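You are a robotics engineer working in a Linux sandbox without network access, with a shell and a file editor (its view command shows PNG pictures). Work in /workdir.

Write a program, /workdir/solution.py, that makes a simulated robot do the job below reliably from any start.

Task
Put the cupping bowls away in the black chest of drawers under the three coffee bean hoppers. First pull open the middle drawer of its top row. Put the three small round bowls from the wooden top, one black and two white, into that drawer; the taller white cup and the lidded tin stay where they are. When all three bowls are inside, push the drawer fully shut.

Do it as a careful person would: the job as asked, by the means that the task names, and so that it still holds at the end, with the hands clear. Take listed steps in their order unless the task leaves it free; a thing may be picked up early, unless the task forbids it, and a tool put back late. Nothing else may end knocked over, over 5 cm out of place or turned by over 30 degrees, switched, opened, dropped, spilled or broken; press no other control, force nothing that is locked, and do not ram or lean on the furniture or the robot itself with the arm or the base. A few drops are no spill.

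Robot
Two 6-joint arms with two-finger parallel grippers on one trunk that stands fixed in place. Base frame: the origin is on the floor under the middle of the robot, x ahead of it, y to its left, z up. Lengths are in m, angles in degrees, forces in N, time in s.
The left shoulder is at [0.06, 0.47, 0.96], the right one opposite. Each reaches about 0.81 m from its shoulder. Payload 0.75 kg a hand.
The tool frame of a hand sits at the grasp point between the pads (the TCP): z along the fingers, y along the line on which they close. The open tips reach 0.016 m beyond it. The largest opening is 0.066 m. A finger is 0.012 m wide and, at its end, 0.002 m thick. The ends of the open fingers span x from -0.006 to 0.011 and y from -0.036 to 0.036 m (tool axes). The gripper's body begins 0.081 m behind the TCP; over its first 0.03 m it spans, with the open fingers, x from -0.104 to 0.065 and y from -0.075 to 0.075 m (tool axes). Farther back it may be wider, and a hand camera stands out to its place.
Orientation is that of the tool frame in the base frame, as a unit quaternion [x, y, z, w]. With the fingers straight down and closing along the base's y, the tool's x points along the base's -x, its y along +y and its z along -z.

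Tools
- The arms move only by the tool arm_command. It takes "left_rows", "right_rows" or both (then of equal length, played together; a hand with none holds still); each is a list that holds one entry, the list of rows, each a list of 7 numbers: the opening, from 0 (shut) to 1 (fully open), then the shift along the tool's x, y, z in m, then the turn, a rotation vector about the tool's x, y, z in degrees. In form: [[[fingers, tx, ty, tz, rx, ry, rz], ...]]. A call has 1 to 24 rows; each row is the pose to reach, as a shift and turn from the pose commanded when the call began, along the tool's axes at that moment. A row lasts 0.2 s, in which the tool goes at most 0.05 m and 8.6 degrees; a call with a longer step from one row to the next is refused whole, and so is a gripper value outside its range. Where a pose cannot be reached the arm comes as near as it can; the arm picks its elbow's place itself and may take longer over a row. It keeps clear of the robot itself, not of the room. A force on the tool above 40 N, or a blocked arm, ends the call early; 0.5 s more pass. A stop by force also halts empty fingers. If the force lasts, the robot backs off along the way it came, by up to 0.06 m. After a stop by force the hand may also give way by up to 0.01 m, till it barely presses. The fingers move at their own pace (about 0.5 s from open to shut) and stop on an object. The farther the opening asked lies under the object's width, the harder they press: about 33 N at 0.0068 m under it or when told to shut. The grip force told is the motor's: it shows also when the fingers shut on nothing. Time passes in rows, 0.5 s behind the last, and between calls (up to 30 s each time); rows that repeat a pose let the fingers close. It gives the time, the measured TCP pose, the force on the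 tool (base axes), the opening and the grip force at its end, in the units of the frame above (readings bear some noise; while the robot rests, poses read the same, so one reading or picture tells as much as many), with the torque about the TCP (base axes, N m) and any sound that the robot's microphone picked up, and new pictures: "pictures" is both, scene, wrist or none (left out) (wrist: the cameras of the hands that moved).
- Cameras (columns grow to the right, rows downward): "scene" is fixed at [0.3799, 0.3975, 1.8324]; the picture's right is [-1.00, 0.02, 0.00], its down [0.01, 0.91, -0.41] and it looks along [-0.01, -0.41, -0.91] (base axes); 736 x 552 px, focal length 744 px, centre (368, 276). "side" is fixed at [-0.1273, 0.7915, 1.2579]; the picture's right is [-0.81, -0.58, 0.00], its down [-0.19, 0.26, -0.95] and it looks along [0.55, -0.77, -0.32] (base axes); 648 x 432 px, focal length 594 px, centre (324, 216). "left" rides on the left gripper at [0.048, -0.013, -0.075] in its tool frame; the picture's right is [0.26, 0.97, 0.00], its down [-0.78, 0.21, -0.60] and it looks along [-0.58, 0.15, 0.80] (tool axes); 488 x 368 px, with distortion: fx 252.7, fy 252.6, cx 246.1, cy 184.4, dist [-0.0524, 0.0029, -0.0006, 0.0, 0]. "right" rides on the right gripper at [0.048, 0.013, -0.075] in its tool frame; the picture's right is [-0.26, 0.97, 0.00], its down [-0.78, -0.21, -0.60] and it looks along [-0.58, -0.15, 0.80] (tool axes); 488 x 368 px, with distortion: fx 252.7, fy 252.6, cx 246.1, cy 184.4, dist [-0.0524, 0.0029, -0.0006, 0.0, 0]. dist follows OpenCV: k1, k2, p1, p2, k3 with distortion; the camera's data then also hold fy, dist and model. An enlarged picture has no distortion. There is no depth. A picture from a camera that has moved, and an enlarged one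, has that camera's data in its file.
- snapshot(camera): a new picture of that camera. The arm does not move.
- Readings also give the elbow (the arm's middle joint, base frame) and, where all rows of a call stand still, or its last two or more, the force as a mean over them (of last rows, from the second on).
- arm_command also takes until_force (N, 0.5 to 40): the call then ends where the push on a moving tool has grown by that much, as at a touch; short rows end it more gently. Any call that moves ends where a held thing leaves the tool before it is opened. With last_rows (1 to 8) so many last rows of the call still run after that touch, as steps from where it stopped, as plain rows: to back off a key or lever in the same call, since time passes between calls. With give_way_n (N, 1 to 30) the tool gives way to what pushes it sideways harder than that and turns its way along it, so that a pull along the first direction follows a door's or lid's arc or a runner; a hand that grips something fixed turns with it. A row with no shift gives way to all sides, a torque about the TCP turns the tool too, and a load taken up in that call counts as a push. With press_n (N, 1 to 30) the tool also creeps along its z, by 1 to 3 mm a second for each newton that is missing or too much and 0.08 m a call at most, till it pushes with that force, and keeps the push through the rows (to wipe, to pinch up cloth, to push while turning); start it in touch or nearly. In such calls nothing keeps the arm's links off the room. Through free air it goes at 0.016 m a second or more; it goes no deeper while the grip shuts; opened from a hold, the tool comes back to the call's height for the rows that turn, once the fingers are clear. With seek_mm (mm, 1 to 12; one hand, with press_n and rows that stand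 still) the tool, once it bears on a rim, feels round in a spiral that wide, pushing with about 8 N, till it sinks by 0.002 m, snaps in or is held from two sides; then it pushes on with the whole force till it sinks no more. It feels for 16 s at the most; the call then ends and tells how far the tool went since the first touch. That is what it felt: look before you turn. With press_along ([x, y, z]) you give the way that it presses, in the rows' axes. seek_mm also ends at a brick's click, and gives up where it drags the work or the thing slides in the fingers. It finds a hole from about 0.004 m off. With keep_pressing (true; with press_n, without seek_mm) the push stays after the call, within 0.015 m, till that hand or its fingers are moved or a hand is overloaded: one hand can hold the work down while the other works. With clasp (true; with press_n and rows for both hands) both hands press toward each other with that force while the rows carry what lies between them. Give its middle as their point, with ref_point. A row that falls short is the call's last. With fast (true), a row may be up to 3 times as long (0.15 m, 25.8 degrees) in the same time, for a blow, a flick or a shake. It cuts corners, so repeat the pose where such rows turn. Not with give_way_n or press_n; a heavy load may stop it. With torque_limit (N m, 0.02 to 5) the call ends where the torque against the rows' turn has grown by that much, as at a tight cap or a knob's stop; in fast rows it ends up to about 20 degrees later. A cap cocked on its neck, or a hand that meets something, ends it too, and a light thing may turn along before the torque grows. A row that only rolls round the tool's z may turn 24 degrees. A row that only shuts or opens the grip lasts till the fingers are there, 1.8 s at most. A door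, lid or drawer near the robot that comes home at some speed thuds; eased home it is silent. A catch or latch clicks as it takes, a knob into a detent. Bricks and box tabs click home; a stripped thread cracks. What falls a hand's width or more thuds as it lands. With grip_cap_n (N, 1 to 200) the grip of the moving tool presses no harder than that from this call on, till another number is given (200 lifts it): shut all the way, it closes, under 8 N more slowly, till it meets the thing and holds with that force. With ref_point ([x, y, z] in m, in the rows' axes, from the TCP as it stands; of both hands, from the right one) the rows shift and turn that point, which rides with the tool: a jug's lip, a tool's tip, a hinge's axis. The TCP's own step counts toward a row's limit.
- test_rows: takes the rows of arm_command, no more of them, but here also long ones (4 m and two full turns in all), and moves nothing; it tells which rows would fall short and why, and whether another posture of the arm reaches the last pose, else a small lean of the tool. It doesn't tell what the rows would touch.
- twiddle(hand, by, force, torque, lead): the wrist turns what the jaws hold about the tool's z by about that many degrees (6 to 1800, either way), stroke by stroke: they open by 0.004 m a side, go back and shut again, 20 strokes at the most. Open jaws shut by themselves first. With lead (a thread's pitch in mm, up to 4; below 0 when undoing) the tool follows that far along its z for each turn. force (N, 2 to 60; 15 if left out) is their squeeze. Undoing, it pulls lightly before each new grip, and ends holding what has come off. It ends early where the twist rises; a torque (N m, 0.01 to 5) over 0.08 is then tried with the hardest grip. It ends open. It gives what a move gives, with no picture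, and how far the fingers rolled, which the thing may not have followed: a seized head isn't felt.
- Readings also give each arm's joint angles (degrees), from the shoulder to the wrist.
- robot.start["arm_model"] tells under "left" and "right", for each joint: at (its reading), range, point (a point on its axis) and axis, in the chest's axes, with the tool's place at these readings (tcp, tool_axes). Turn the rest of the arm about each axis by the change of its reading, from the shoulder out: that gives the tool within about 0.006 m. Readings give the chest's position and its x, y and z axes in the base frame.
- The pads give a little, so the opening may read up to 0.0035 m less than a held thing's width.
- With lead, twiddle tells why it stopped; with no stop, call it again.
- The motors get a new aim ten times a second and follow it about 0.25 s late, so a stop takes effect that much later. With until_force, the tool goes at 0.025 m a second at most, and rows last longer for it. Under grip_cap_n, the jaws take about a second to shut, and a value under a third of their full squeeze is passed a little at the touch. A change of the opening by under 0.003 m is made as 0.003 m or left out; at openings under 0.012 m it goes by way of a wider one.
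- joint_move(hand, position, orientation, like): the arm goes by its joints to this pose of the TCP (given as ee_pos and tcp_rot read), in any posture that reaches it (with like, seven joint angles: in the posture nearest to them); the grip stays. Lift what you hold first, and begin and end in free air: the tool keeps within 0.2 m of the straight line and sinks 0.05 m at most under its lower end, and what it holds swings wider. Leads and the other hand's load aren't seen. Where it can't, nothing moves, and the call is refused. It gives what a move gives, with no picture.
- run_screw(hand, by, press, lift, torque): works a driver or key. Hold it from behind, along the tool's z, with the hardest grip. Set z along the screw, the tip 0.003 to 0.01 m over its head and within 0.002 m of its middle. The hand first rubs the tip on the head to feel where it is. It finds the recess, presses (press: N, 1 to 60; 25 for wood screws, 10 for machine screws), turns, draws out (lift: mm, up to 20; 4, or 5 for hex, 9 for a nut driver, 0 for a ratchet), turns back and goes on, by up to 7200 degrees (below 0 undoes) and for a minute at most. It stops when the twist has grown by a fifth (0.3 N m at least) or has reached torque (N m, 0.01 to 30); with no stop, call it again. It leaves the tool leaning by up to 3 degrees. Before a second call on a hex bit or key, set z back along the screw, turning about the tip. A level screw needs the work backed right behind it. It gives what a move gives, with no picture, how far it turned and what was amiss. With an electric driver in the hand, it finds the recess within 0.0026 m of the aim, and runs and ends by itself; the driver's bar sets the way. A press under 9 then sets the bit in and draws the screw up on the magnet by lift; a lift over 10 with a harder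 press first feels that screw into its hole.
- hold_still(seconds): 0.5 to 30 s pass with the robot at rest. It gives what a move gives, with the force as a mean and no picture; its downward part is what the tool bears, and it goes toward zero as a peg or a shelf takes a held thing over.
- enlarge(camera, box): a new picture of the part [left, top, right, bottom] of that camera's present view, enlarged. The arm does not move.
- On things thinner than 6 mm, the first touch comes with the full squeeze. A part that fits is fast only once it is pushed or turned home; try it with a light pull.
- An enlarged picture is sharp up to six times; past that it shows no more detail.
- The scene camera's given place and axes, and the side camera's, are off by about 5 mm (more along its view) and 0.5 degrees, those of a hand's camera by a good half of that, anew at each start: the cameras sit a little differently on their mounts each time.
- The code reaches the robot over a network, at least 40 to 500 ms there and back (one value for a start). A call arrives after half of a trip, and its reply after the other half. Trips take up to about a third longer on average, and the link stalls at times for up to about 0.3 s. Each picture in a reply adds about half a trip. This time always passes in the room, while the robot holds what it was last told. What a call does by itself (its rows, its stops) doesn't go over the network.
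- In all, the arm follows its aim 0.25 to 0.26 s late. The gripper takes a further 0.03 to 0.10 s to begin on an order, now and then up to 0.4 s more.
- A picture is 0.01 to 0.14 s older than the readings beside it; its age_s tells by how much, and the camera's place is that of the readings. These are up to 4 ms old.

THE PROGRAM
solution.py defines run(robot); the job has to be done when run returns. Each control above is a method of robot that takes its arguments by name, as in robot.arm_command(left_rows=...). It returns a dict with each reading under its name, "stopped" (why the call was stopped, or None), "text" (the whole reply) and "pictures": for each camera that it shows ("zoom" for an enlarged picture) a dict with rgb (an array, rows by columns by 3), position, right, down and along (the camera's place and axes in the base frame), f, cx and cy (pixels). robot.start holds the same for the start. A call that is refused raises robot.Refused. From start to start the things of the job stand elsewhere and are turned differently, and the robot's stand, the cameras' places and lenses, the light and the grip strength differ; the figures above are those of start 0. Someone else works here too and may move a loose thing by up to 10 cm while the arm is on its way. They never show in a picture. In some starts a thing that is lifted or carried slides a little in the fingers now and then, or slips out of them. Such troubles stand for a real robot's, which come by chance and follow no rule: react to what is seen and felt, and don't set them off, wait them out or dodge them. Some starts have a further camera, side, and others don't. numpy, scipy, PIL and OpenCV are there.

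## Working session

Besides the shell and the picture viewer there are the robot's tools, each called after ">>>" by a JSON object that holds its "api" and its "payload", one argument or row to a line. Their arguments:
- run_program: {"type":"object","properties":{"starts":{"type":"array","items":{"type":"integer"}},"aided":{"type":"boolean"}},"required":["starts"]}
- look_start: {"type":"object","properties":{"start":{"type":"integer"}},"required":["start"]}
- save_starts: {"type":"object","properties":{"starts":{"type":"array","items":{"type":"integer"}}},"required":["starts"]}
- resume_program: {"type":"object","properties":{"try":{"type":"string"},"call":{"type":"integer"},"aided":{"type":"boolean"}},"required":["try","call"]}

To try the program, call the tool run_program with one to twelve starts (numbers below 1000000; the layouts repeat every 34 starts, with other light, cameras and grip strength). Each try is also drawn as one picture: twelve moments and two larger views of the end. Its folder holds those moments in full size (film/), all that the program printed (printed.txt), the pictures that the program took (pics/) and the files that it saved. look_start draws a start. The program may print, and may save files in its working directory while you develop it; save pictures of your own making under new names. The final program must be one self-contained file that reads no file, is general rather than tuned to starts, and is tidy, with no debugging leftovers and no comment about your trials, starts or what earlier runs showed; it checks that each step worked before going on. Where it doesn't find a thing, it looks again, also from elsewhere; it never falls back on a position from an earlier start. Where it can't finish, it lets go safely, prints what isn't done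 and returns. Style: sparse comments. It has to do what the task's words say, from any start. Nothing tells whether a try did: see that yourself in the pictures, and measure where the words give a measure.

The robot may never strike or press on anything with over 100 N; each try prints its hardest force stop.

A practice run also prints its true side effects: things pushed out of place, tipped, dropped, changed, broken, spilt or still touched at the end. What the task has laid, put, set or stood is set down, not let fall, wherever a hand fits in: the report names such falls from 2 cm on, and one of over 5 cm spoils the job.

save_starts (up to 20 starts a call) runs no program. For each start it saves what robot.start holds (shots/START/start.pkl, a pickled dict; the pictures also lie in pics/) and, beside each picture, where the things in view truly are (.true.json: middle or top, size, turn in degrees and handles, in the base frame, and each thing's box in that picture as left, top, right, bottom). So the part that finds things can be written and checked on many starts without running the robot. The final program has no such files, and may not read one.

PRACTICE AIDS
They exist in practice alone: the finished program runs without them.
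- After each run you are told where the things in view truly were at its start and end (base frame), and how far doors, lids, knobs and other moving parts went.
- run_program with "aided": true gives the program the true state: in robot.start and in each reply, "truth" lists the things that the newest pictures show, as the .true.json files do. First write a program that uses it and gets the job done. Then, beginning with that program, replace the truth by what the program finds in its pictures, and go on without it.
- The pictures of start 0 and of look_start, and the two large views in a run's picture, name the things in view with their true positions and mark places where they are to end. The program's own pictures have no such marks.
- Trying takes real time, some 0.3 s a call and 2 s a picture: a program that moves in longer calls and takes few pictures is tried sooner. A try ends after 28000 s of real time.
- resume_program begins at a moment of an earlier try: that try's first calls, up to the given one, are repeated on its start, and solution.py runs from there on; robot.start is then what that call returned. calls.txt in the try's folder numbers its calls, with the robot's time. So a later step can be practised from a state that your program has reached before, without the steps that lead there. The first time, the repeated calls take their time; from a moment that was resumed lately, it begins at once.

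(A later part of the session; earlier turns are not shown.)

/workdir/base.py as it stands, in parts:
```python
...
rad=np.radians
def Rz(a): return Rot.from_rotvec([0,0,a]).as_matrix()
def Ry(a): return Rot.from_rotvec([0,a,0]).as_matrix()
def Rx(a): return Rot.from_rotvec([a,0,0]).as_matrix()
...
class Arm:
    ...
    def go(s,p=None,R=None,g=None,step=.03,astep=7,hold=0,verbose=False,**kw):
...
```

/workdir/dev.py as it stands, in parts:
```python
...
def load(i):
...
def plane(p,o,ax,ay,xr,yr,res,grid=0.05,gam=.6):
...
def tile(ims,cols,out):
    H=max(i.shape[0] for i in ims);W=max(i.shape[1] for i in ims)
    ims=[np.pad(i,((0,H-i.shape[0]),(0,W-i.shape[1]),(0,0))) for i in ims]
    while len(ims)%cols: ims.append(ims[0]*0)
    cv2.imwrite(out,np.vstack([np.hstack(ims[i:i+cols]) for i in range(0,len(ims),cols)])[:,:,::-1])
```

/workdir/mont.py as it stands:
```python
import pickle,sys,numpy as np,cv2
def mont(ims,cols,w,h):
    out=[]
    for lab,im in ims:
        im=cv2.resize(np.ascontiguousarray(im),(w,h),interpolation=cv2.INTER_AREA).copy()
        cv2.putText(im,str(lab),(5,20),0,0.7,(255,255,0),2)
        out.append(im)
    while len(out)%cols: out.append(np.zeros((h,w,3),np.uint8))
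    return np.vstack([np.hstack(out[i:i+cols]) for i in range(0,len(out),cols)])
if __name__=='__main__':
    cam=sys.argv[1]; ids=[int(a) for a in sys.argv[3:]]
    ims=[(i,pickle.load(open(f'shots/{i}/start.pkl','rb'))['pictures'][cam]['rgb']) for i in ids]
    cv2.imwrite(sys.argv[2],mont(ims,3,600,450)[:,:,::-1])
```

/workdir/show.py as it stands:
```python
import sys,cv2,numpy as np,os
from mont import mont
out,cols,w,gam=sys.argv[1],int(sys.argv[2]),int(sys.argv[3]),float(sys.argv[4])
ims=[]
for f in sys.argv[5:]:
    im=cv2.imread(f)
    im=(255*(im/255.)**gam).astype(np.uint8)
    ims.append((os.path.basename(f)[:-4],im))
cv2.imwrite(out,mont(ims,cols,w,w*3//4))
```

View /workdir/view/a.png

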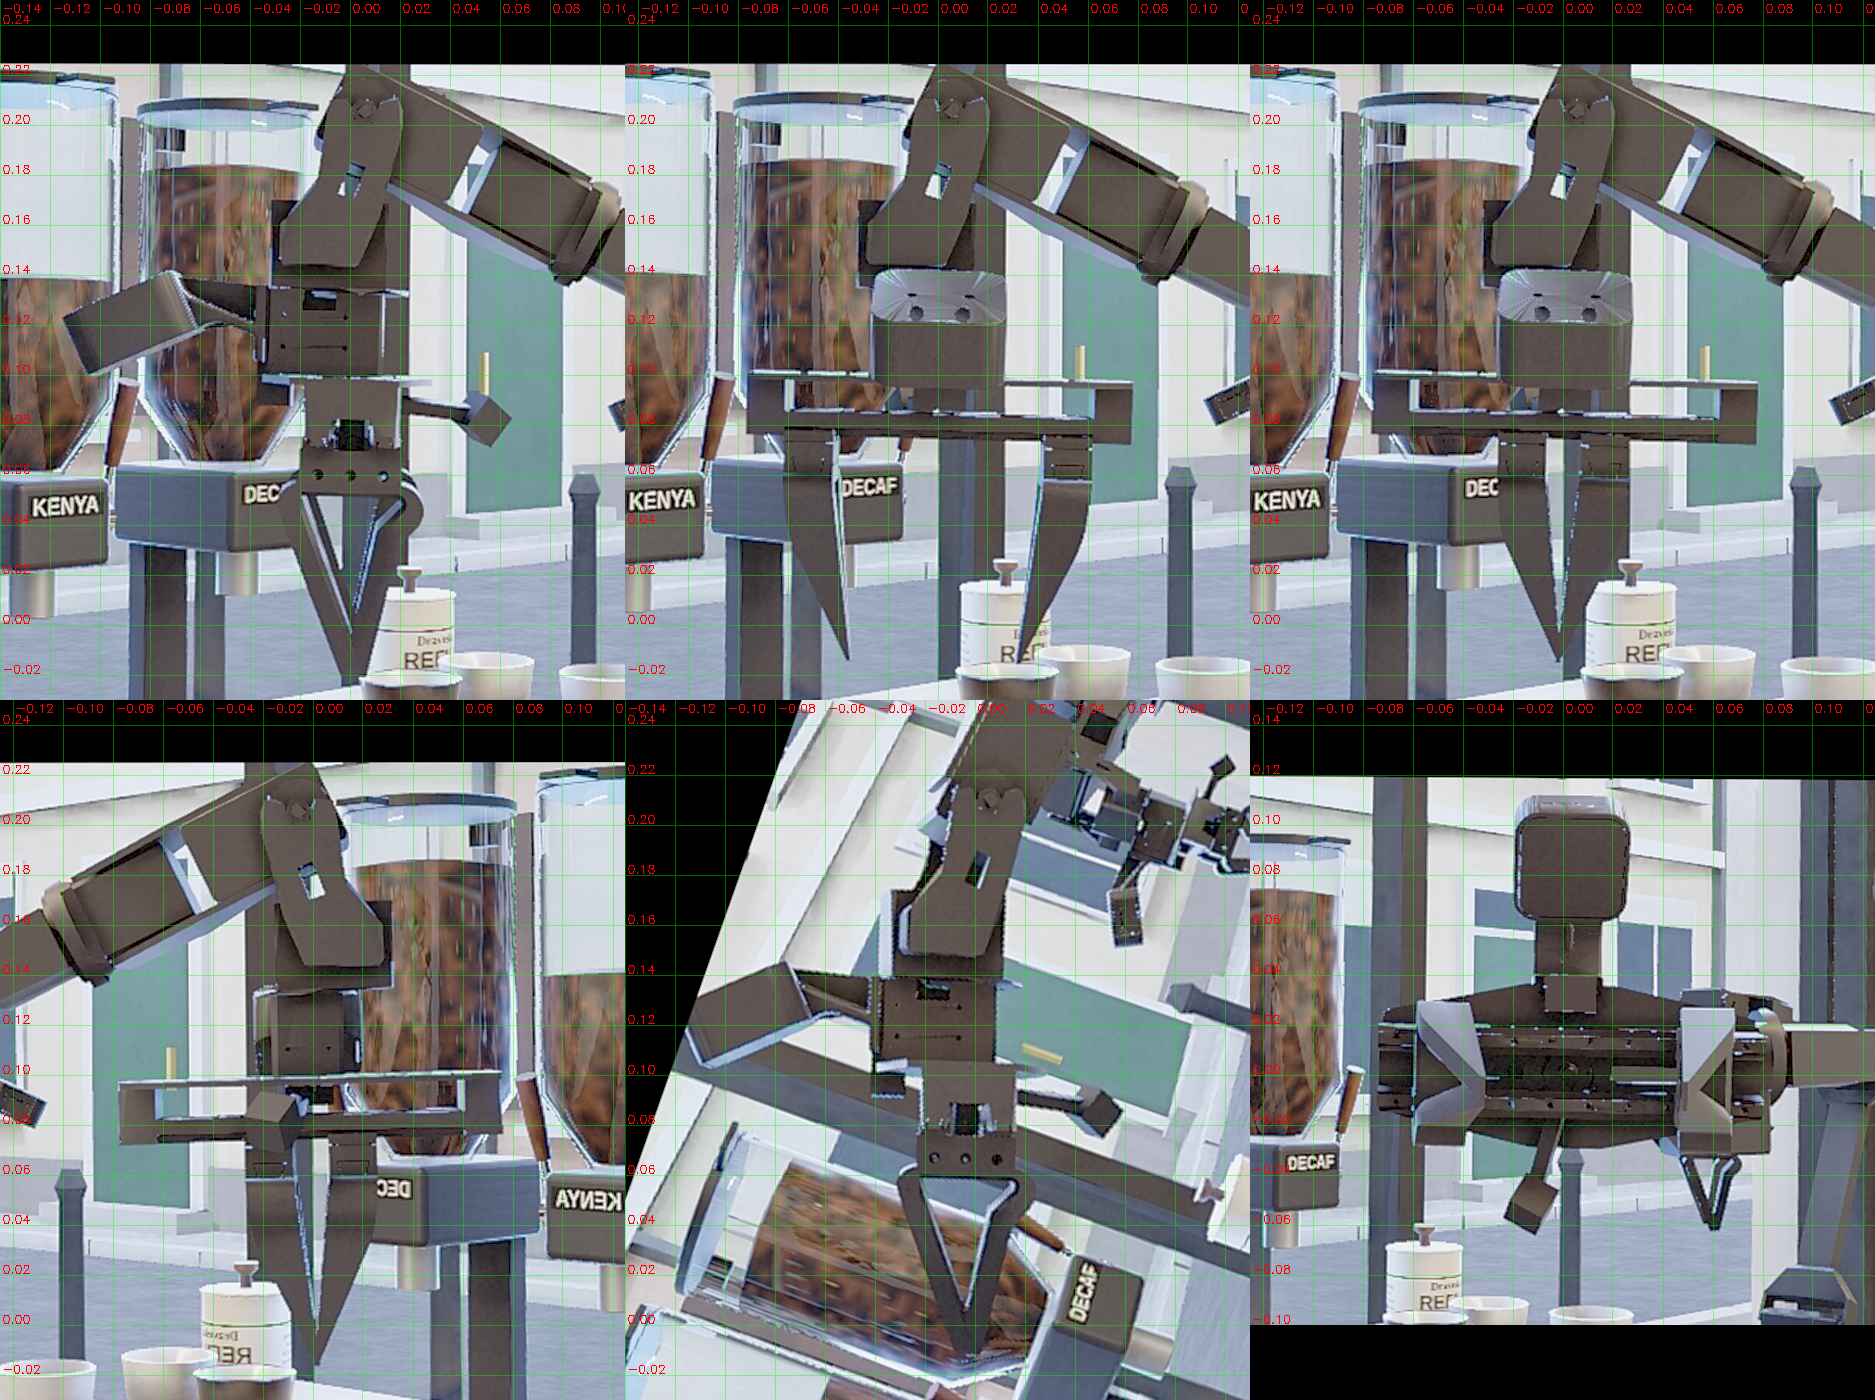

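```bash
cd /workdir; cat > study.py <<'E'
from base import *
import itertools
def loft(secs,step=.012):
    pts=[]
    for a,b in zip(secs,secs[1:]):
        a,b=np.array(a),np.array(b)
        n=int(np.ceil(np.abs(a-b).max()/step))
        for t in np.linspace(0,1,n+1):
            x0,x1,y0,y1,z=a+(b-a)*t
            xs=np.linspace(x0,x1,int(np.ceil((x1-x0)/.025))+1);ys=np.linspace(y0,y1,int(np.ceil((y1-y0)/.025))+1)
            pts+=[(x,y,-z) for x in xs for y in ys if x in(x0,x1) or y in (y0,y1)]
    return np.array(pts)
def hand(s=1,w=.012):
    f=loft([(-.005,.008,0,.002,-.016),(-.017,.018,.003,.018,.02),(-.028,.028,.005,.026,.05),(-.02,.02,.006,.026,.074)])+[0,w/2,0]
    P=[f,f*[1,-1,1],loft([(-.018,.018,-.075,.075,.074),(-.019,.019,-.075,.075,.099)]),
       loft([(-.033,.033,-.012,.012,.097),(-.04,.022,-.023,.023,.1),(-.04,.022,-.023,.023,.135),(-.03,.03,-.03,.03,.14),(-.03,.03,-.03,.03,.22)]),
       loft([(.052,.056,.008,.02,.072),(.044,.065,.003,.024,.083),(.048,.055,.005,.02,.094)])*[1,s,1],
       loft([(-.106,-.104,-.023,.023,.1),(-.114,-.04,-.024,.024,.12),(-.075,-.04,-.022,.022,.141)])]
    return np.vstack(P)
B=np.array([[.005,.41,-.46,.46,.868,.9],[-.185,-.167,-.148,.148,.675,.864],[-.167,-.153,-.128,.128,.68,.85],[-.16,.11,.116,.128,.68,.85],[-.16,.11,-.128,-.116,.68,.85],[.033,.4,.14,.45,0,.87],[.033,.4,-.45,-.14,0,.87],[.051,.4,-.2,.2,.85,.87]])
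def sdf(P):
    d=np.full(P.shape[:-1],9.)
    for b in B:
        c=(b[::2]+b[1::2])/2;h=(b[1::2]-b[::2])/2
        q=np.abs(P-c)-h
        d=np.minimum(d,np.linalg.norm(np.maximum(q,0),axis=-1)+np.minimum(q.max(-1),0))
    return d
if __name__=='__main__':
    H=hand();print(len(H))
    from scipy.ndimage import map_coordinates
    g=np.stack(np.meshgrid(np.arange(-.4,.25,.003),np.arange(-.33,.33,.003),np.arange(.7,1.02,.003),indexing='ij'),-1)
    G=sdf(g).astype(np.float32)
    def look(P):
        i=np.rint((P-[-.4,-.33,.7])/.003).astype(int); i=np.clip(i,0,np.array(G.shape)-1)
        return G[i[...,0],i[...,1],i[...,2]]
    U,V=np.meshgrid(np.arange(-.1,.04,.005),np.arange(-.06,.061,.01),indexing='ij')
    for lean in (0,10,20):
      print('lean',lean,'  rows: tilt, columns: yaw; clearance mm @ bowl u,v')
      for t in (-30,-15,0,15,30,45):
        row=''
        for psi in range(-180,180,30):
            best=None
            R=Rz(rad(psi))@Ry(np.pi)@Rx(rad(-lean))@Ry(rad(-t))
            cen=Rz(rad(psi))@[0,.043,0]
            T=np.stack([U,V,U*0+.756-.004],-1).reshape(-1,3)-cen
            d=look(T[:,None]+H@R.T).min(1)
            k=d.argmax(); row+=f' {d[k]*1e3:3.0f}@{U.flat[k]*100:3.0f},{V.flat[k]*100:2.0f}'
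        print(f'{t:4d}',row)
    print(R)
E
time python3 study.py
```

```text
500
lean 0   rows: tilt, columns: yaw; clearance mm @ bowl u,v
 -30    6@  2,-6   6@  3,-4  17@  0, 3  17@ -1, 6   5@ -5, 6   8@-10, 3  -9@-10,-6 -11@-10,-6 -11@-10,-6  17@-10,-6   5@ -8,-6   6@ -1,-6
 -15   10@  0,-6   8@  1,-5  15@ -0, 2  15@ -1, 5   8@ -4, 5   6@ -8, 2  -0@-10,-4  -6@-10,-6  -0@-10,-5  15@-10,-5  15@ -8,-6   6@ -3,-6
   0    9@ -3,-6   6@ -2,-6  18@ -2,-1  18@ -1, 1   2@ -4,-4  -3@ -7, 0  -4@-10,-4  -9@-10,-6  -6@-10,-6  18@-10,-3  18@-10,-5   6@ -6,-6
  15   15@ -8,-6  14@ -6,-6  15@ -3,-6  15@ -1,-6   5@ -2,-5  -0@ -5,-1  -3@ -7,-4  -4@-10,-3   3@-10,-1  15@-10,-1   6@-10,-4   6@-10,-5
  30   -9@-10,-6   8@-10,-6   8@ -5,-6  21@ -1,-6   8@ -1,-6   8@ -3,-1   9@ -4, 2   6@ -7, 3   8@ -8, 1  21@-10, 1 -11@-10,-6 -11@-10,-6
  45  -15@-10,-6 -15@-10,-6  -3@ -7,-6  25@ -1,-6  14@  1,-6   2@  1,-3   6@ -0, 1   3@ -3, 4  14@ -7, 6  25@-10, 6 -15@-10,-6 -15@-10,-6
lean 10   rows: tilt, columns: yaw; clearance mm @ bowl u,v
 -30    6@  2,-6   6@  3,-5   9@  1, 2   9@ -1, 6   2@ -5, 6  12@ -9, 5 -11@-10,-6 -15@-10,-6 -15@-10,-6   6@-10,-6   2@-10,-6   7@ -2,-6
 -15    9@  0,-6   3@  2,-6   4@ -0, 0   5@ -1, 3  11@ -3, 6   7@ -8, 4  -3@-10,-3  -5@-10,-6 -12@-10,-6   6@-10,-6  14@-10,-6   3@ -4,-6
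   0    9@ -3,-6   6@ -1,-6   6@ -1,-3   6@ -1,-6   3@ -2,-2  -3@ -7,-3  -6@-10,-6 -12@-10,-6 -15@-10,-6   6@-10,-4   3@-10,-6   6@ -7,-6
  15   12@ -8,-6  10@ -5,-6  11@ -3,-6   5@ -1,-6   5@ -1,-4   3@ -4, 1  -3@ -7,-3  -9@-10,-6 -12@-10,-6   6@-10,-2 -12@-10,-6  -5@-10,-6
  30  -11@-10,-6  12@ -9,-6  15@ -3,-6   9@ -1,-6   9@  1,-6   6@ -1, 0   9@ -4, 3   2@ -8, 4   5@-10, 2   6@-10,-1 -15@-10,-6 -15@-10,-6
  45  -15@-10,-6 -15@-10,-6   3@ -5,-6  18@  0,-6  18@  3,-5   1@  2,-2   1@ -0, 2   0@ -5, 4   5@ -8, 6   6@-10, 4 -15@-10,-6 -15@-10,-6
lean 20   rows: tilt, columns: yaw; clearance mm @ bowl u,v
 -30    6@  2,-6   5@  3,-6  11@  2, 2   8@  0, 5  -1@ -4, 6  17@ -8, 6 -14@-10,-6 -15@-10,-6 -15@-10,-6 -12@-10,-6  -1@-10,-6   6@ -2,-6
 -15    9@  0,-6  -1@  2,-6   5@  1,-1   5@  0, 3   5@ -2, 6   7@ -7, 5  -0@-10, 4 -15@-10,-6 -15@-10,-6 -15@-10,-6  -0@-10,-6   2@ -5,-6
   0    6@ -3,-6  -3@ -1,-6   2@ -0,-6   6@  1, 1   6@ -0, 5  -3@ -6,-2  -6@-10,-6 -12@-10,-6 -15@-10,-6 -15@-10,-6 -15@-10,-6   3@-10,-6
  15    9@ -8,-6   7@ -3,-6   8@ -2,-6   5@  0,-6   7@  1,-4   6@ -3, 2  -3@ -7, 1 -12@-10,-6 -15@-10,-6 -15@-10,-6 -15@-10,-6 -15@-10,-6
  30  -14@-10,-6  10@ -8,-6  14@ -3,-6   8@  0,-6  11@  2,-5   5@ -0, 0   5@ -4, 4  -3@ -8, 4 -15@-10,-6 -12@-10,-6 -15@-10,-6 -15@-10,-6
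  45  -15@-10,-6 -12@-10,-6  -2@ -5,-6  12@  1,-6  12@  4,-6  -2@  4,-3  -2@  0, 3   0@ -6, 6  -2@-10, 6 -14@-10,-6 -15@-10,-6 -15@-10,-6
[[ 0.49145005 -0.46984631 -0.73329482]
 [-0.5629971  -0.81379768  0.14410968]
 [-0.66446302  0.34202014 -0.66446302]]
real	0m7.293s
user	0m5.846s
sys	0m1.522s
```

```bash
cd /workdir; cat base.py > solution.py; cat >> solution.py <<'E'
import pickle
def zoom(robot,cam,P,half):
    p=robot.start['pictures'][cam]
    q=P-p['position'];z=q@p['along'];x=q@p['right']/z*p['f']+p['cx'];y=q@p['down']/z*p['f']+p['cy']
    w=half/z*p['f'];H,W=p['rgb'].shape[:2]
    b=[int(max(0,x-w)),int(max(0,y-w*H/W)),int(min(W,x+w)),int(min(H,y+w*H/W))]
    try: return robot.enlarge(camera=cam,box=b)
    except robot.Refused as e: print(e)
def run(robot):
    d=[t for t in robot.start['truth'] if 'spare lid' in t['name']][0]
    h=np.array(d['handles'][0]);a=-np.array(d['axis']);C=Rz(np.arctan2(a[1],a[0]))
    A=Arm(robot,'right');out=[]
    b=h+C@[.07,-.36,0.141]
    def near(r): return min([t for t in r['truth'] if 'bowl' in t['name']],key=lambda t:np.linalg.norm(np.array(t['centre'])-b))
    b=np.array(near(robot.start)['centre'])
    for lean,t,dep in [(0,0,.004),(10,0,.004),(0,30,.004),(0,45,.004),(-10,0,.004),(0,0,-.004)]:
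        Y=C@Rz(np.pi/2)
        R=Y@Ry(np.pi)@Rx(rad(lean))@Ry(rad(-t))
        p=np.array([b[0],b[1],.96-dep])+Y@[0,.042,0]
        A.go(p-R[:,2]*.06,R,g=.6,pictures='wrist')
        A.go(p,step=.015)
        A.go(A.cp+p-A.p,step=.015,pictures='wrist')
        A.go(g=0,hold=3);print('  closed',near(zoom(robot,'side',A.p,.12)))
        q=A.cp.copy()
        A.go(q+[0,0,.04],step=.015,pictures='wrist')
        print('  lifted',near(zoom(robot,'side',A.p,.12)),A.p,A.r['right_grasp_force'])
        A.go(q,step=.01)
        A.go(g=.4,hold=3)
        A.go(A.cp-R[:,2]*.06,step=.015)
        n=near(robot.snapshot(camera='scene'));print('  released',n);b=np.array(n['centre'])
E
```

```text
(no output)
```

>>> {"api": "run_program", "payload": {
  "starts": [21],
  "aided": true
}}

```text
start 21: the program ran to its end; ended at 78 s after 66 calls; force stops 0; side effects: none; picture: runs/007_start21/film.png
truly, at the start (base frame, m): top spare lid drawer middle [0.642, -0.31, 0.754], slid to 0.0 (shut 0.0, open 0.218); cupping bowl middle [0.339, -0.516, 0.93], turned -29.0 degrees; cupping bowl middle [0.501, -0.347, 0.93], turned 45.0 degrees; cupping bowl middle [0.498, -0.528, 0.93], turned 45.0 degrees; decaf bean bin lever middle [0.565, -0.418, 1.166], turned to -0.0 degrees (shut 0.0, open 50.0); refill tin lid middle [0.593, -0.581, 1.025], turned -135.0 degrees; refill tin middle [0.593, -0.581, 0.955], turned -135.0 degrees; locker door nine middle [0.724, 0.581, 1.208], turned to 0.0 degrees (shut 0.0, open 95.0); kenya bean bin lever middle [0.713, -0.27, 1.166], turned to -0.0 degrees (shut 0.0, open 50.0); locker door thirteen middle [0.724, 0.581, 0.982], turned to 0.0 degrees (shut 0.0, open 95.0); top sachet drawer middle [0.43, -0.522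, 0.754], slid to 0.0 (shut 0.0, open 0.218); decaf bean bin hopper lid middle [0.634, -0.408, 1.466], turned to -0.0 degrees (shut 0.0, open 100.0)
truly, at the end (base frame, m): top spare lid drawer middle [0.642, -0.31, 0.754], slid to 0.0 (shut 0.0, open 0.218); cupping bowl middle [0.329, -0.485, 0.93], turned -19.0 degrees; cupping bowl middle [0.501, -0.347, 0.93], turned 45.0 degrees; cupping bowl middle [0.498, -0.528, 0.93], turned 45.0 degrees; top sachet drawer middle [0.43, -0.522, 0.754], slid to 0.0 (shut 0.0, open 0.218); decaf bean bin lever middle [0.565, -0.418, 1.166], turned to -0.0 degrees (shut 0.0, open 50.0); refill tin lid middle [0.593, -0.581, 1.025], turned -135.0 degrees; refill tin middle [0.593, -0.581, 0.955], turned -135.0 degrees; locker door nine middle [0.724, 0.581, 1.208], turned to 0.0 degrees (shut 0.0, open 95.0); locker door thirteen middle [0.724, 0.581, 0.982], turned to 0.0 degrees (shut 0.0, open 95.0)
truly, parts that move: top spare lid drawer slides from 0 (shut) to 218 (open) mm: 0 at the start, 0 to 0 on the way, 0 at the end; decaf bean bin lever turns from 0 (shut) to 50 (open) degrees: -0 at the start, -0 to -0 on the way, -0 at the end; locker door nine turns from 0 (shut) to 95 (open) degrees: 0 at the start, 0 to 0 on the way, 0 at the end; kenya bean bin lever turns from 0 (shut) to 50 (open) degrees: -0 at the start, -0 to -0 on the way, -0 at the end; locker door thirteen turns from 0 (shut) to 95 (open) degrees: 0 at the start, 0 to 0 on the way, 0 at the end; top sachet drawer slides from 0 (shut) to 218 (open) mm: 0 at the start, 0 to 0 on the way, 0 at the end; decaf bean bin hopper lid turns from 0 (shut) to 100 (open) degrees: -0 at the start, -0 to -0 on the way, -0 at the end; second sachet drawer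 slides from 0 (shut) to 218 (open) mm: 0 at the start, 0 to 0 on the way, 0 at the end
105 -0.461   0.9821] 33.6
go right t 61.5 cmd [ 0.312  -0.4609  0.9504] err [ 1.8  2.8 11.1] [ 0.3 -1.5 -0.3] F [-2.1  2.1 22.5] w 0.0077 j [ -2.9 -12.6   0.  123.4   7.3  75.1 -49.9] None
go right t 63.2 cmd [ 0.312  -0.4609  0.9504] err [0.6 1.6 4.6] [ 0.3 -1.1  0.1] F [0.8 1.3 6.8] w 0.0266 j [ -3.  -11.8   0.  124.1   7.2  74.4 -50.6] None
go right t 64.6 cmd [ 0.3194 -0.4683  1.0095] err [-1.6  1.5 -7.4] [0.5 1.  0.1] F [ 2.1  2.2 -9.2] w 0.0266 j [ -4.5 -12.2   0.  115.3   6.8  85.8 -50.7] None
  released {'name': 'cupping bowl', 'centre': [0.336, -0.484, 0.93], 'size': [0.094, 0.089, 0.06], 'yaw': -10.0, 'tilt': 0, 'foot_top_z': [0.9, 0.96]}
go right t 66.1 cmd [ 0.3063 -0.4543  1.024 ] err [ 1.4 -0.3 -1.2] [ 0.3  0.9 -0.1] F [14.  -0.9  5.1] w 0.0398 j [  3.2 -19.9   0.  117.6   0.4  83.2 -41.7] None
go right t 67.9 cmd [ 0.3063 -0.4543  0.964 ] err [1.1 1.  5.9] [ 0.4 -1.  -0.1] F [-0.3 -1.3  7.1] w 0.0398 j [  3.7 -18.8   0.  126.9   0.2  71.  -41.3] None
go right t 68.7 cmd [ 0.3052 -0.4553  0.9581] err [1.3 1.4 5.5] [ 0.4 -1.  -0.2] F [-0.2  1.4  8.5] w 0.0398 j [  3.6 -18.6   0.  128.    0.2  69.6 -41.3] None
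go right t 70.5 cmd [ 0.3052 -0.4553  0.9581] err [1.6 1.1 5.2] [ 0.2 -1.   0. ] F [1.2 0.4 9.4] w 0.0061 j [ 3.600e+00 -1.860e+01  0.000e+00  1.281e+02  1.000e-01  6.940e+01
 -4.150e+01] None
  closed {'name': 'cupping bowl', 'centre': [0.331, -0.488, 0.93], 'size': [0.094, 0.089, 0.06], 'yaw': -19.0, 'tilt': 0, 'foot_top_z': [0.9, 0.961]}
go right t 72.0 cmd [ 0.3052 -0.4553  0.9981] err [-1.4  0.9 -7.3] [0.  1.4 0.1] F [  3.4   0.6 -11.2] w 0.0052 j [ 3.600e+00 -1.920e+01  0.000e+00  1.231e+02  1.000e-01  7.730e+01
 -4.160e+01] None
  lifted {'name': 'cupping bowl', 'centre': [0.325, -0.486, 0.952], 'size': [0.094, 0.089, 0.06], 'yaw': -17.0, 'tilt': 9, 'foot_top_z': [0.913, 0.991]} [ 0.3038 -0.4544  0.9908] 33.1
go right t 73.9 cmd [ 0.3052 -0.4553  0.9581] err [1.4 1.9 8.7] [ 0.5 -1.4  0. ] F [-1.3  1.6 13.7] w 0.0056 j [  3.6 -19.1   0.  127.9   0.3  69.8 -41.5] None
go right t 75.6 cmd [ 0.3052 -0.4553  0.9581] err [1.1 1.6 5.3] [ 0.4 -0.8 -0.1] F [-0.6  0.5  6.2] w 0.0266 j [  3.5 -18.6   0.  128.1   0.3  69.6 -41.5] None
go right t 77.2 cmd [ 0.3052 -0.4553  1.0181] err [-0.6  0.7 -6.7] [ 0.3  1.  -0.1] F [ 1.9  1.6 -8.8] w 0.0266 j [  3.3 -20.1   0.  119.9   0.3  81.2 -41.7] None
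  released {'name': 'cupping bowl', 'centre': [0.329, -0.485, 0.93], 'size': [0.094, 0.089, 0.06], 'yaw': -19.0, 'tilt': 0, 'foot_top_z': [0.9, 0.96]}
```

```bash
cd /workdir; grep -E "closed|lifted|released" runs/007_start21/printed.txt | sed "s/'name': 'cupping bowl', //; s/'size': .0.094, 0.089, 0.06., //"; grep -B1 lifted runs/007_start21/printed.txt | grep ^go | cut -c1-150; cd runs/007_start21/pics; Z=$(ls *zoom.png | awk 'NR%2==0'); W=$(ls *right.png | tail -n +2| head -12); cd /workdir; python3 show.py view/a.png 3 600 0.8 $(for f in $Z; do echo runs/007_start21/pics/$f; done);  python3 show.py view/b.png 3 600 0.8 $(for f in $W; do echo runs/007_start21/pics/$f; done)
```

```text
  closed {'centre': [0.338, -0.515, 0.93], 'yaw': -29.0, 'tilt': 0, 'foot_top_z': [0.9, 0.961]}
  lifted {'centre': [0.332, -0.513, 0.951], 'yaw': -29.0, 'tilt': 10, 'foot_top_z': [0.912, 0.99]} [ 0.3068 -0.4867  0.9815] 32.9
  released {'centre': [0.337, -0.512, 0.93], 'yaw': -30.0, 'tilt': 0, 'foot_top_z': [0.9, 0.96]}
  closed {'centre': [0.337, -0.513, 0.931], 'yaw': -30.0, 'tilt': 1, 'foot_top_z': [0.899, 0.962]}
  lifted {'centre': [0.333, -0.513, 0.958], 'yaw': -30.0, 'tilt': 2, 'foot_top_z': [0.926, 0.99]} [ 0.304  -0.4838  0.9826] 32.2
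  released {'centre': [0.337, -0.512, 0.93], 'yaw': -30.0, 'tilt': 0, 'foot_top_z': [0.9, 0.96]}
  closed {'centre': [0.337, -0.511, 0.93], 'yaw': -30.0, 'tilt': 0, 'foot_top_z': [0.9, 0.961]}
  lifted {'centre': [0.33, -0.504, 0.95], 'yaw': -26.0, 'tilt': 12, 'foot_top_z': [0.909, 0.991]} [ 0.3043 -0.4799  0.984 ] 33.6
  released {'centre': [0.336, -0.505, 0.93], 'yaw': -28.0, 'tilt': 0, 'foot_top_z': [0.9, 0.96]}
  closed {'centre': [0.341, -0.501, 0.93], 'yaw': -20.0, 'tilt': 0, 'foot_top_z': [0.9, 0.961]}
  lifted {'centre': [0.339, -0.495, 0.951], 'yaw': -16.0, 'tilt': 11, 'foot_top_z': [0.91, 0.993]} [ 0.3052 -0.4743  0.9842] 33.3
  released {'centre': [0.343, -0.491, 0.93], 'yaw': -7.0, 'tilt': 0, 'foot_top_z': [0.9, 0.96]}
  closed {'centre': [0.34, -0.49, 0.93], 'yaw': -9.0, 'tilt': 0, 'foot_top_z': [0.9, 0.961]}
  lifted {'centre': [0.33, -0.485, 0.944], 'yaw': -8.0, 'tilt': 20, 'foot_top_z': [0.894, 0.994]} [ 0.3105 -0.461   0.9821] 33.6
  released {'centre': [0.336, -0.484, 0.93], 'yaw': -10.0, 'tilt': 0, 'foot_top_z': [0.9, 0.96]}
  closed {'centre': [0.331, -0.488, 0.93], 'yaw': -19.0, 'tilt': 0, 'foot_top_z': [0.9, 0.961]}
  lifted {'centre': [0.325, -0.486, 0.952], 'yaw': -17.0, 'tilt': 9, 'foot_top_z': [0.913, 0.991]} [ 0.3038 -0.4544  0.9908] 33.1
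  released {'centre': [0.329, -0.485, 0.93], 'yaw': -19.0, 'tilt': 0, 'foot_top_z': [0.9, 0.96]}
go right t 7.8 cmd [ 0.3088 -0.487   0.9894] err [-2.   0.3 -7.9] [0.2 1.4 0.2] F [  2.2   0.  -11.7] w 0.0032 j [ -3.9 -18.    0.  124.    0.   75.5 
go right t 19.9 cmd [ 0.3061 -0.4847  0.9902] err [-2.1  0.9 -7.6] [-0.1  1.3 -0.2] F [  2.8  -0.4 -12.5] w 0.0032 j [  2.8 -23.5   0.  128.8  -8.   6
go right t 32.6 cmd [ 0.3065 -0.4819  0.9911] err [-2.2  2.  -7.1] [1.  1.1 0. ] F [  3.1   1.  -11.9] w 0.0034 j [-25.3 -28.1   0.  136.7  31.6  65.4
go right t 45.7 cmd [ 0.3065 -0.4756  0.9911] err [-1.3  1.3 -6.9] [1.  1.  0.1] F [  2.9  -1.2 -12.5] w 0.0058 j [ -35.8  -28.3    0.   143.3   49.4 
go right t 59.5 cmd [ 0.312  -0.4609  0.9904] err [-1.5 -0.1 -8.3] [0.1 1.4 0.1] F [  1.6  -0.9 -11. ] w 0.0054 j [ -3.2 -12.5   0.  119.5   6.7  82. 
```

View /workdir/view/a.png

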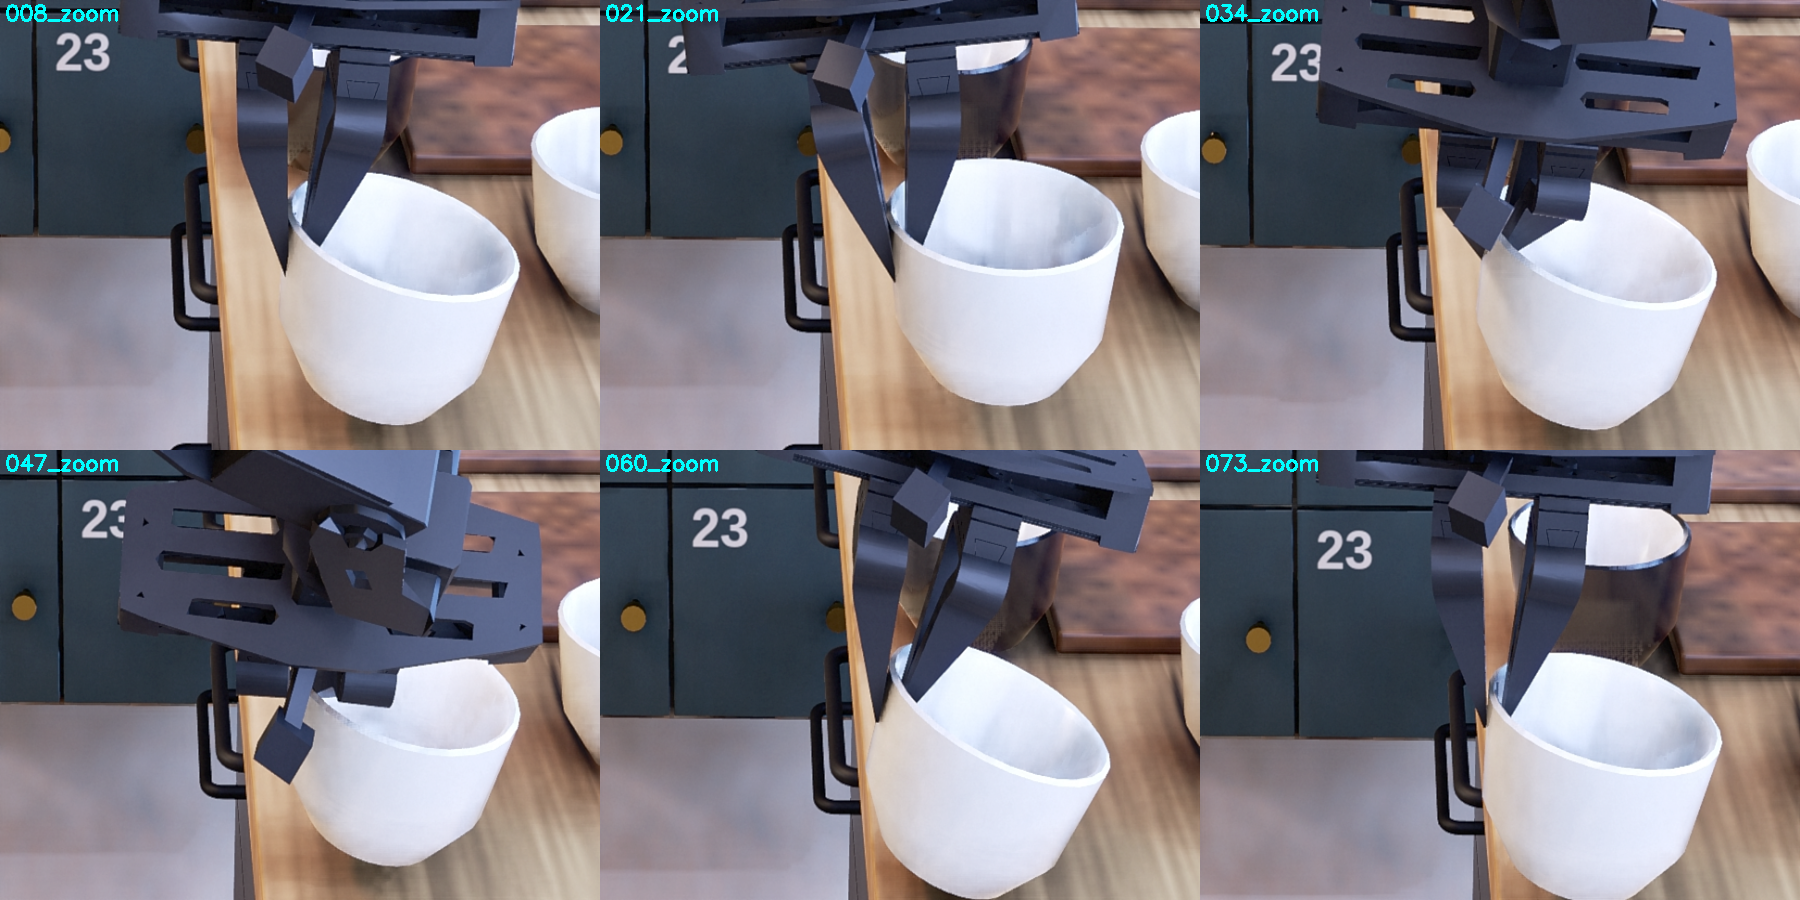

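View /workdir/view/b.png

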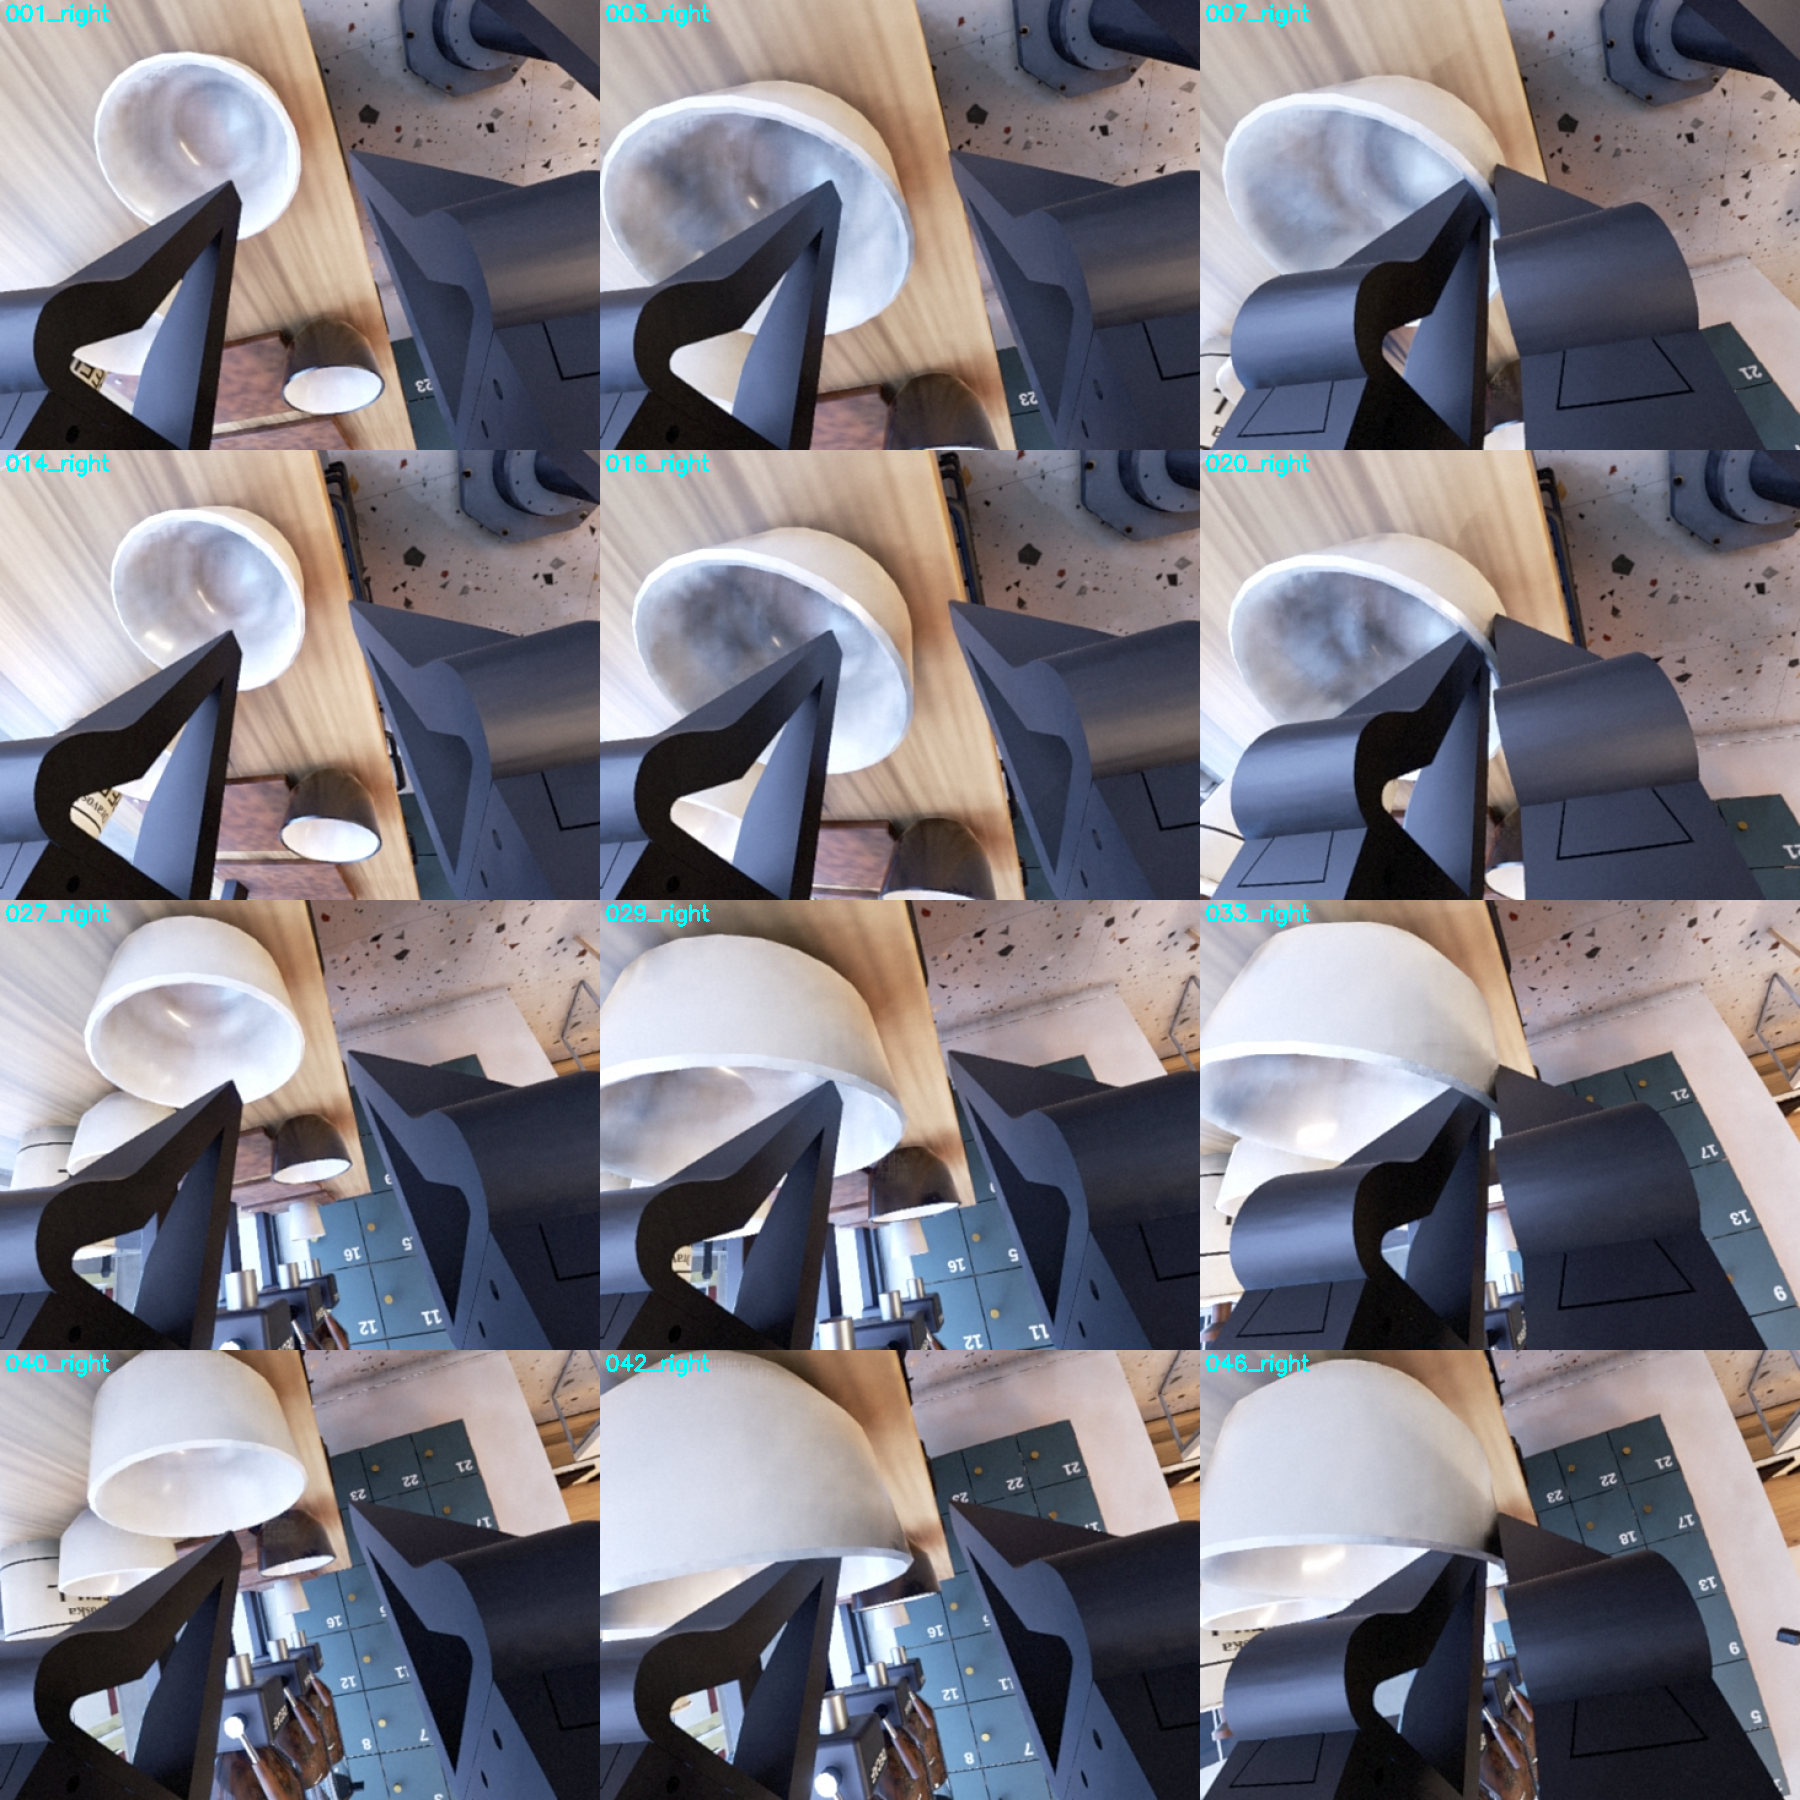

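```bash
cd /workdir; python3 - <<'E'
from dev import *
ims=[]
for i,z in [(2,.833),(9,.833)]:
    s,h,yaw,b,th=load(i)
    ims.append(plane(s['pictures']['scene'],[0,0,z],[0,-1,0],[1,0,0],(-.7,.8),(-.35,.35),.001,.05))
s,h,yaw,b,th=load(13);C=Rz(yaw);U,V,Z=C.T;o=np.array([h[0],h[1],0])
ims.append(plane(s['pictures']['side'],o+.2*U,-V,Z,(-.75,.75),(.85,1.55),.001,.05))
tile(ims,1,'view/a.png')
for i in range(34):
    s,h,yaw,b,th=load(i);R=Rz(yaw)
    print(i,[(t['name'],np.round((np.array(t['centre'])-h*[1,1,0])@R,3).tolist()) for t in th if 'tin' in t['name'] and 'lid' not in t['name'] or 'cup' in t['name'].split() or (i<4 and 'hopper' in t['name'])])
E
```

```text
0 []
1 [('bean cup', [0.185, 0.345, 0.955])]
2 []
3 []
4 []
5 [('refill tin', [0.366, -0.355, 0.955])]
6 []
7 []
8 []
9 [('refill tin', [0.296, -0.279, 0.955])]
10 [('refill tin', [0.295, -0.234, 0.955])]
11 [('refill tin', [0.295, -0.231, 0.955])]
12 []
13 []
14 [('refill tin', [0.332, -0.355, 0.955])]
15 [('refill tin', [0.296, -0.395, 0.955])]
16 [('refill tin', [0.334, -0.354, 0.955])]
17 [('refill tin', [0.296, -0.201, 0.955])]
18 []
19 [('refill tin', [0.295, -0.238, 0.955])]
20 []
21 [('refill tin', [0.296, -0.226, 0.955])]
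22 []
23 []
24 []
25 []
26 []
27 []
28 []
29 []
30 [('refill tin', [0.296, -0.281, 0.955])]
31 []
32 []
33 []
```

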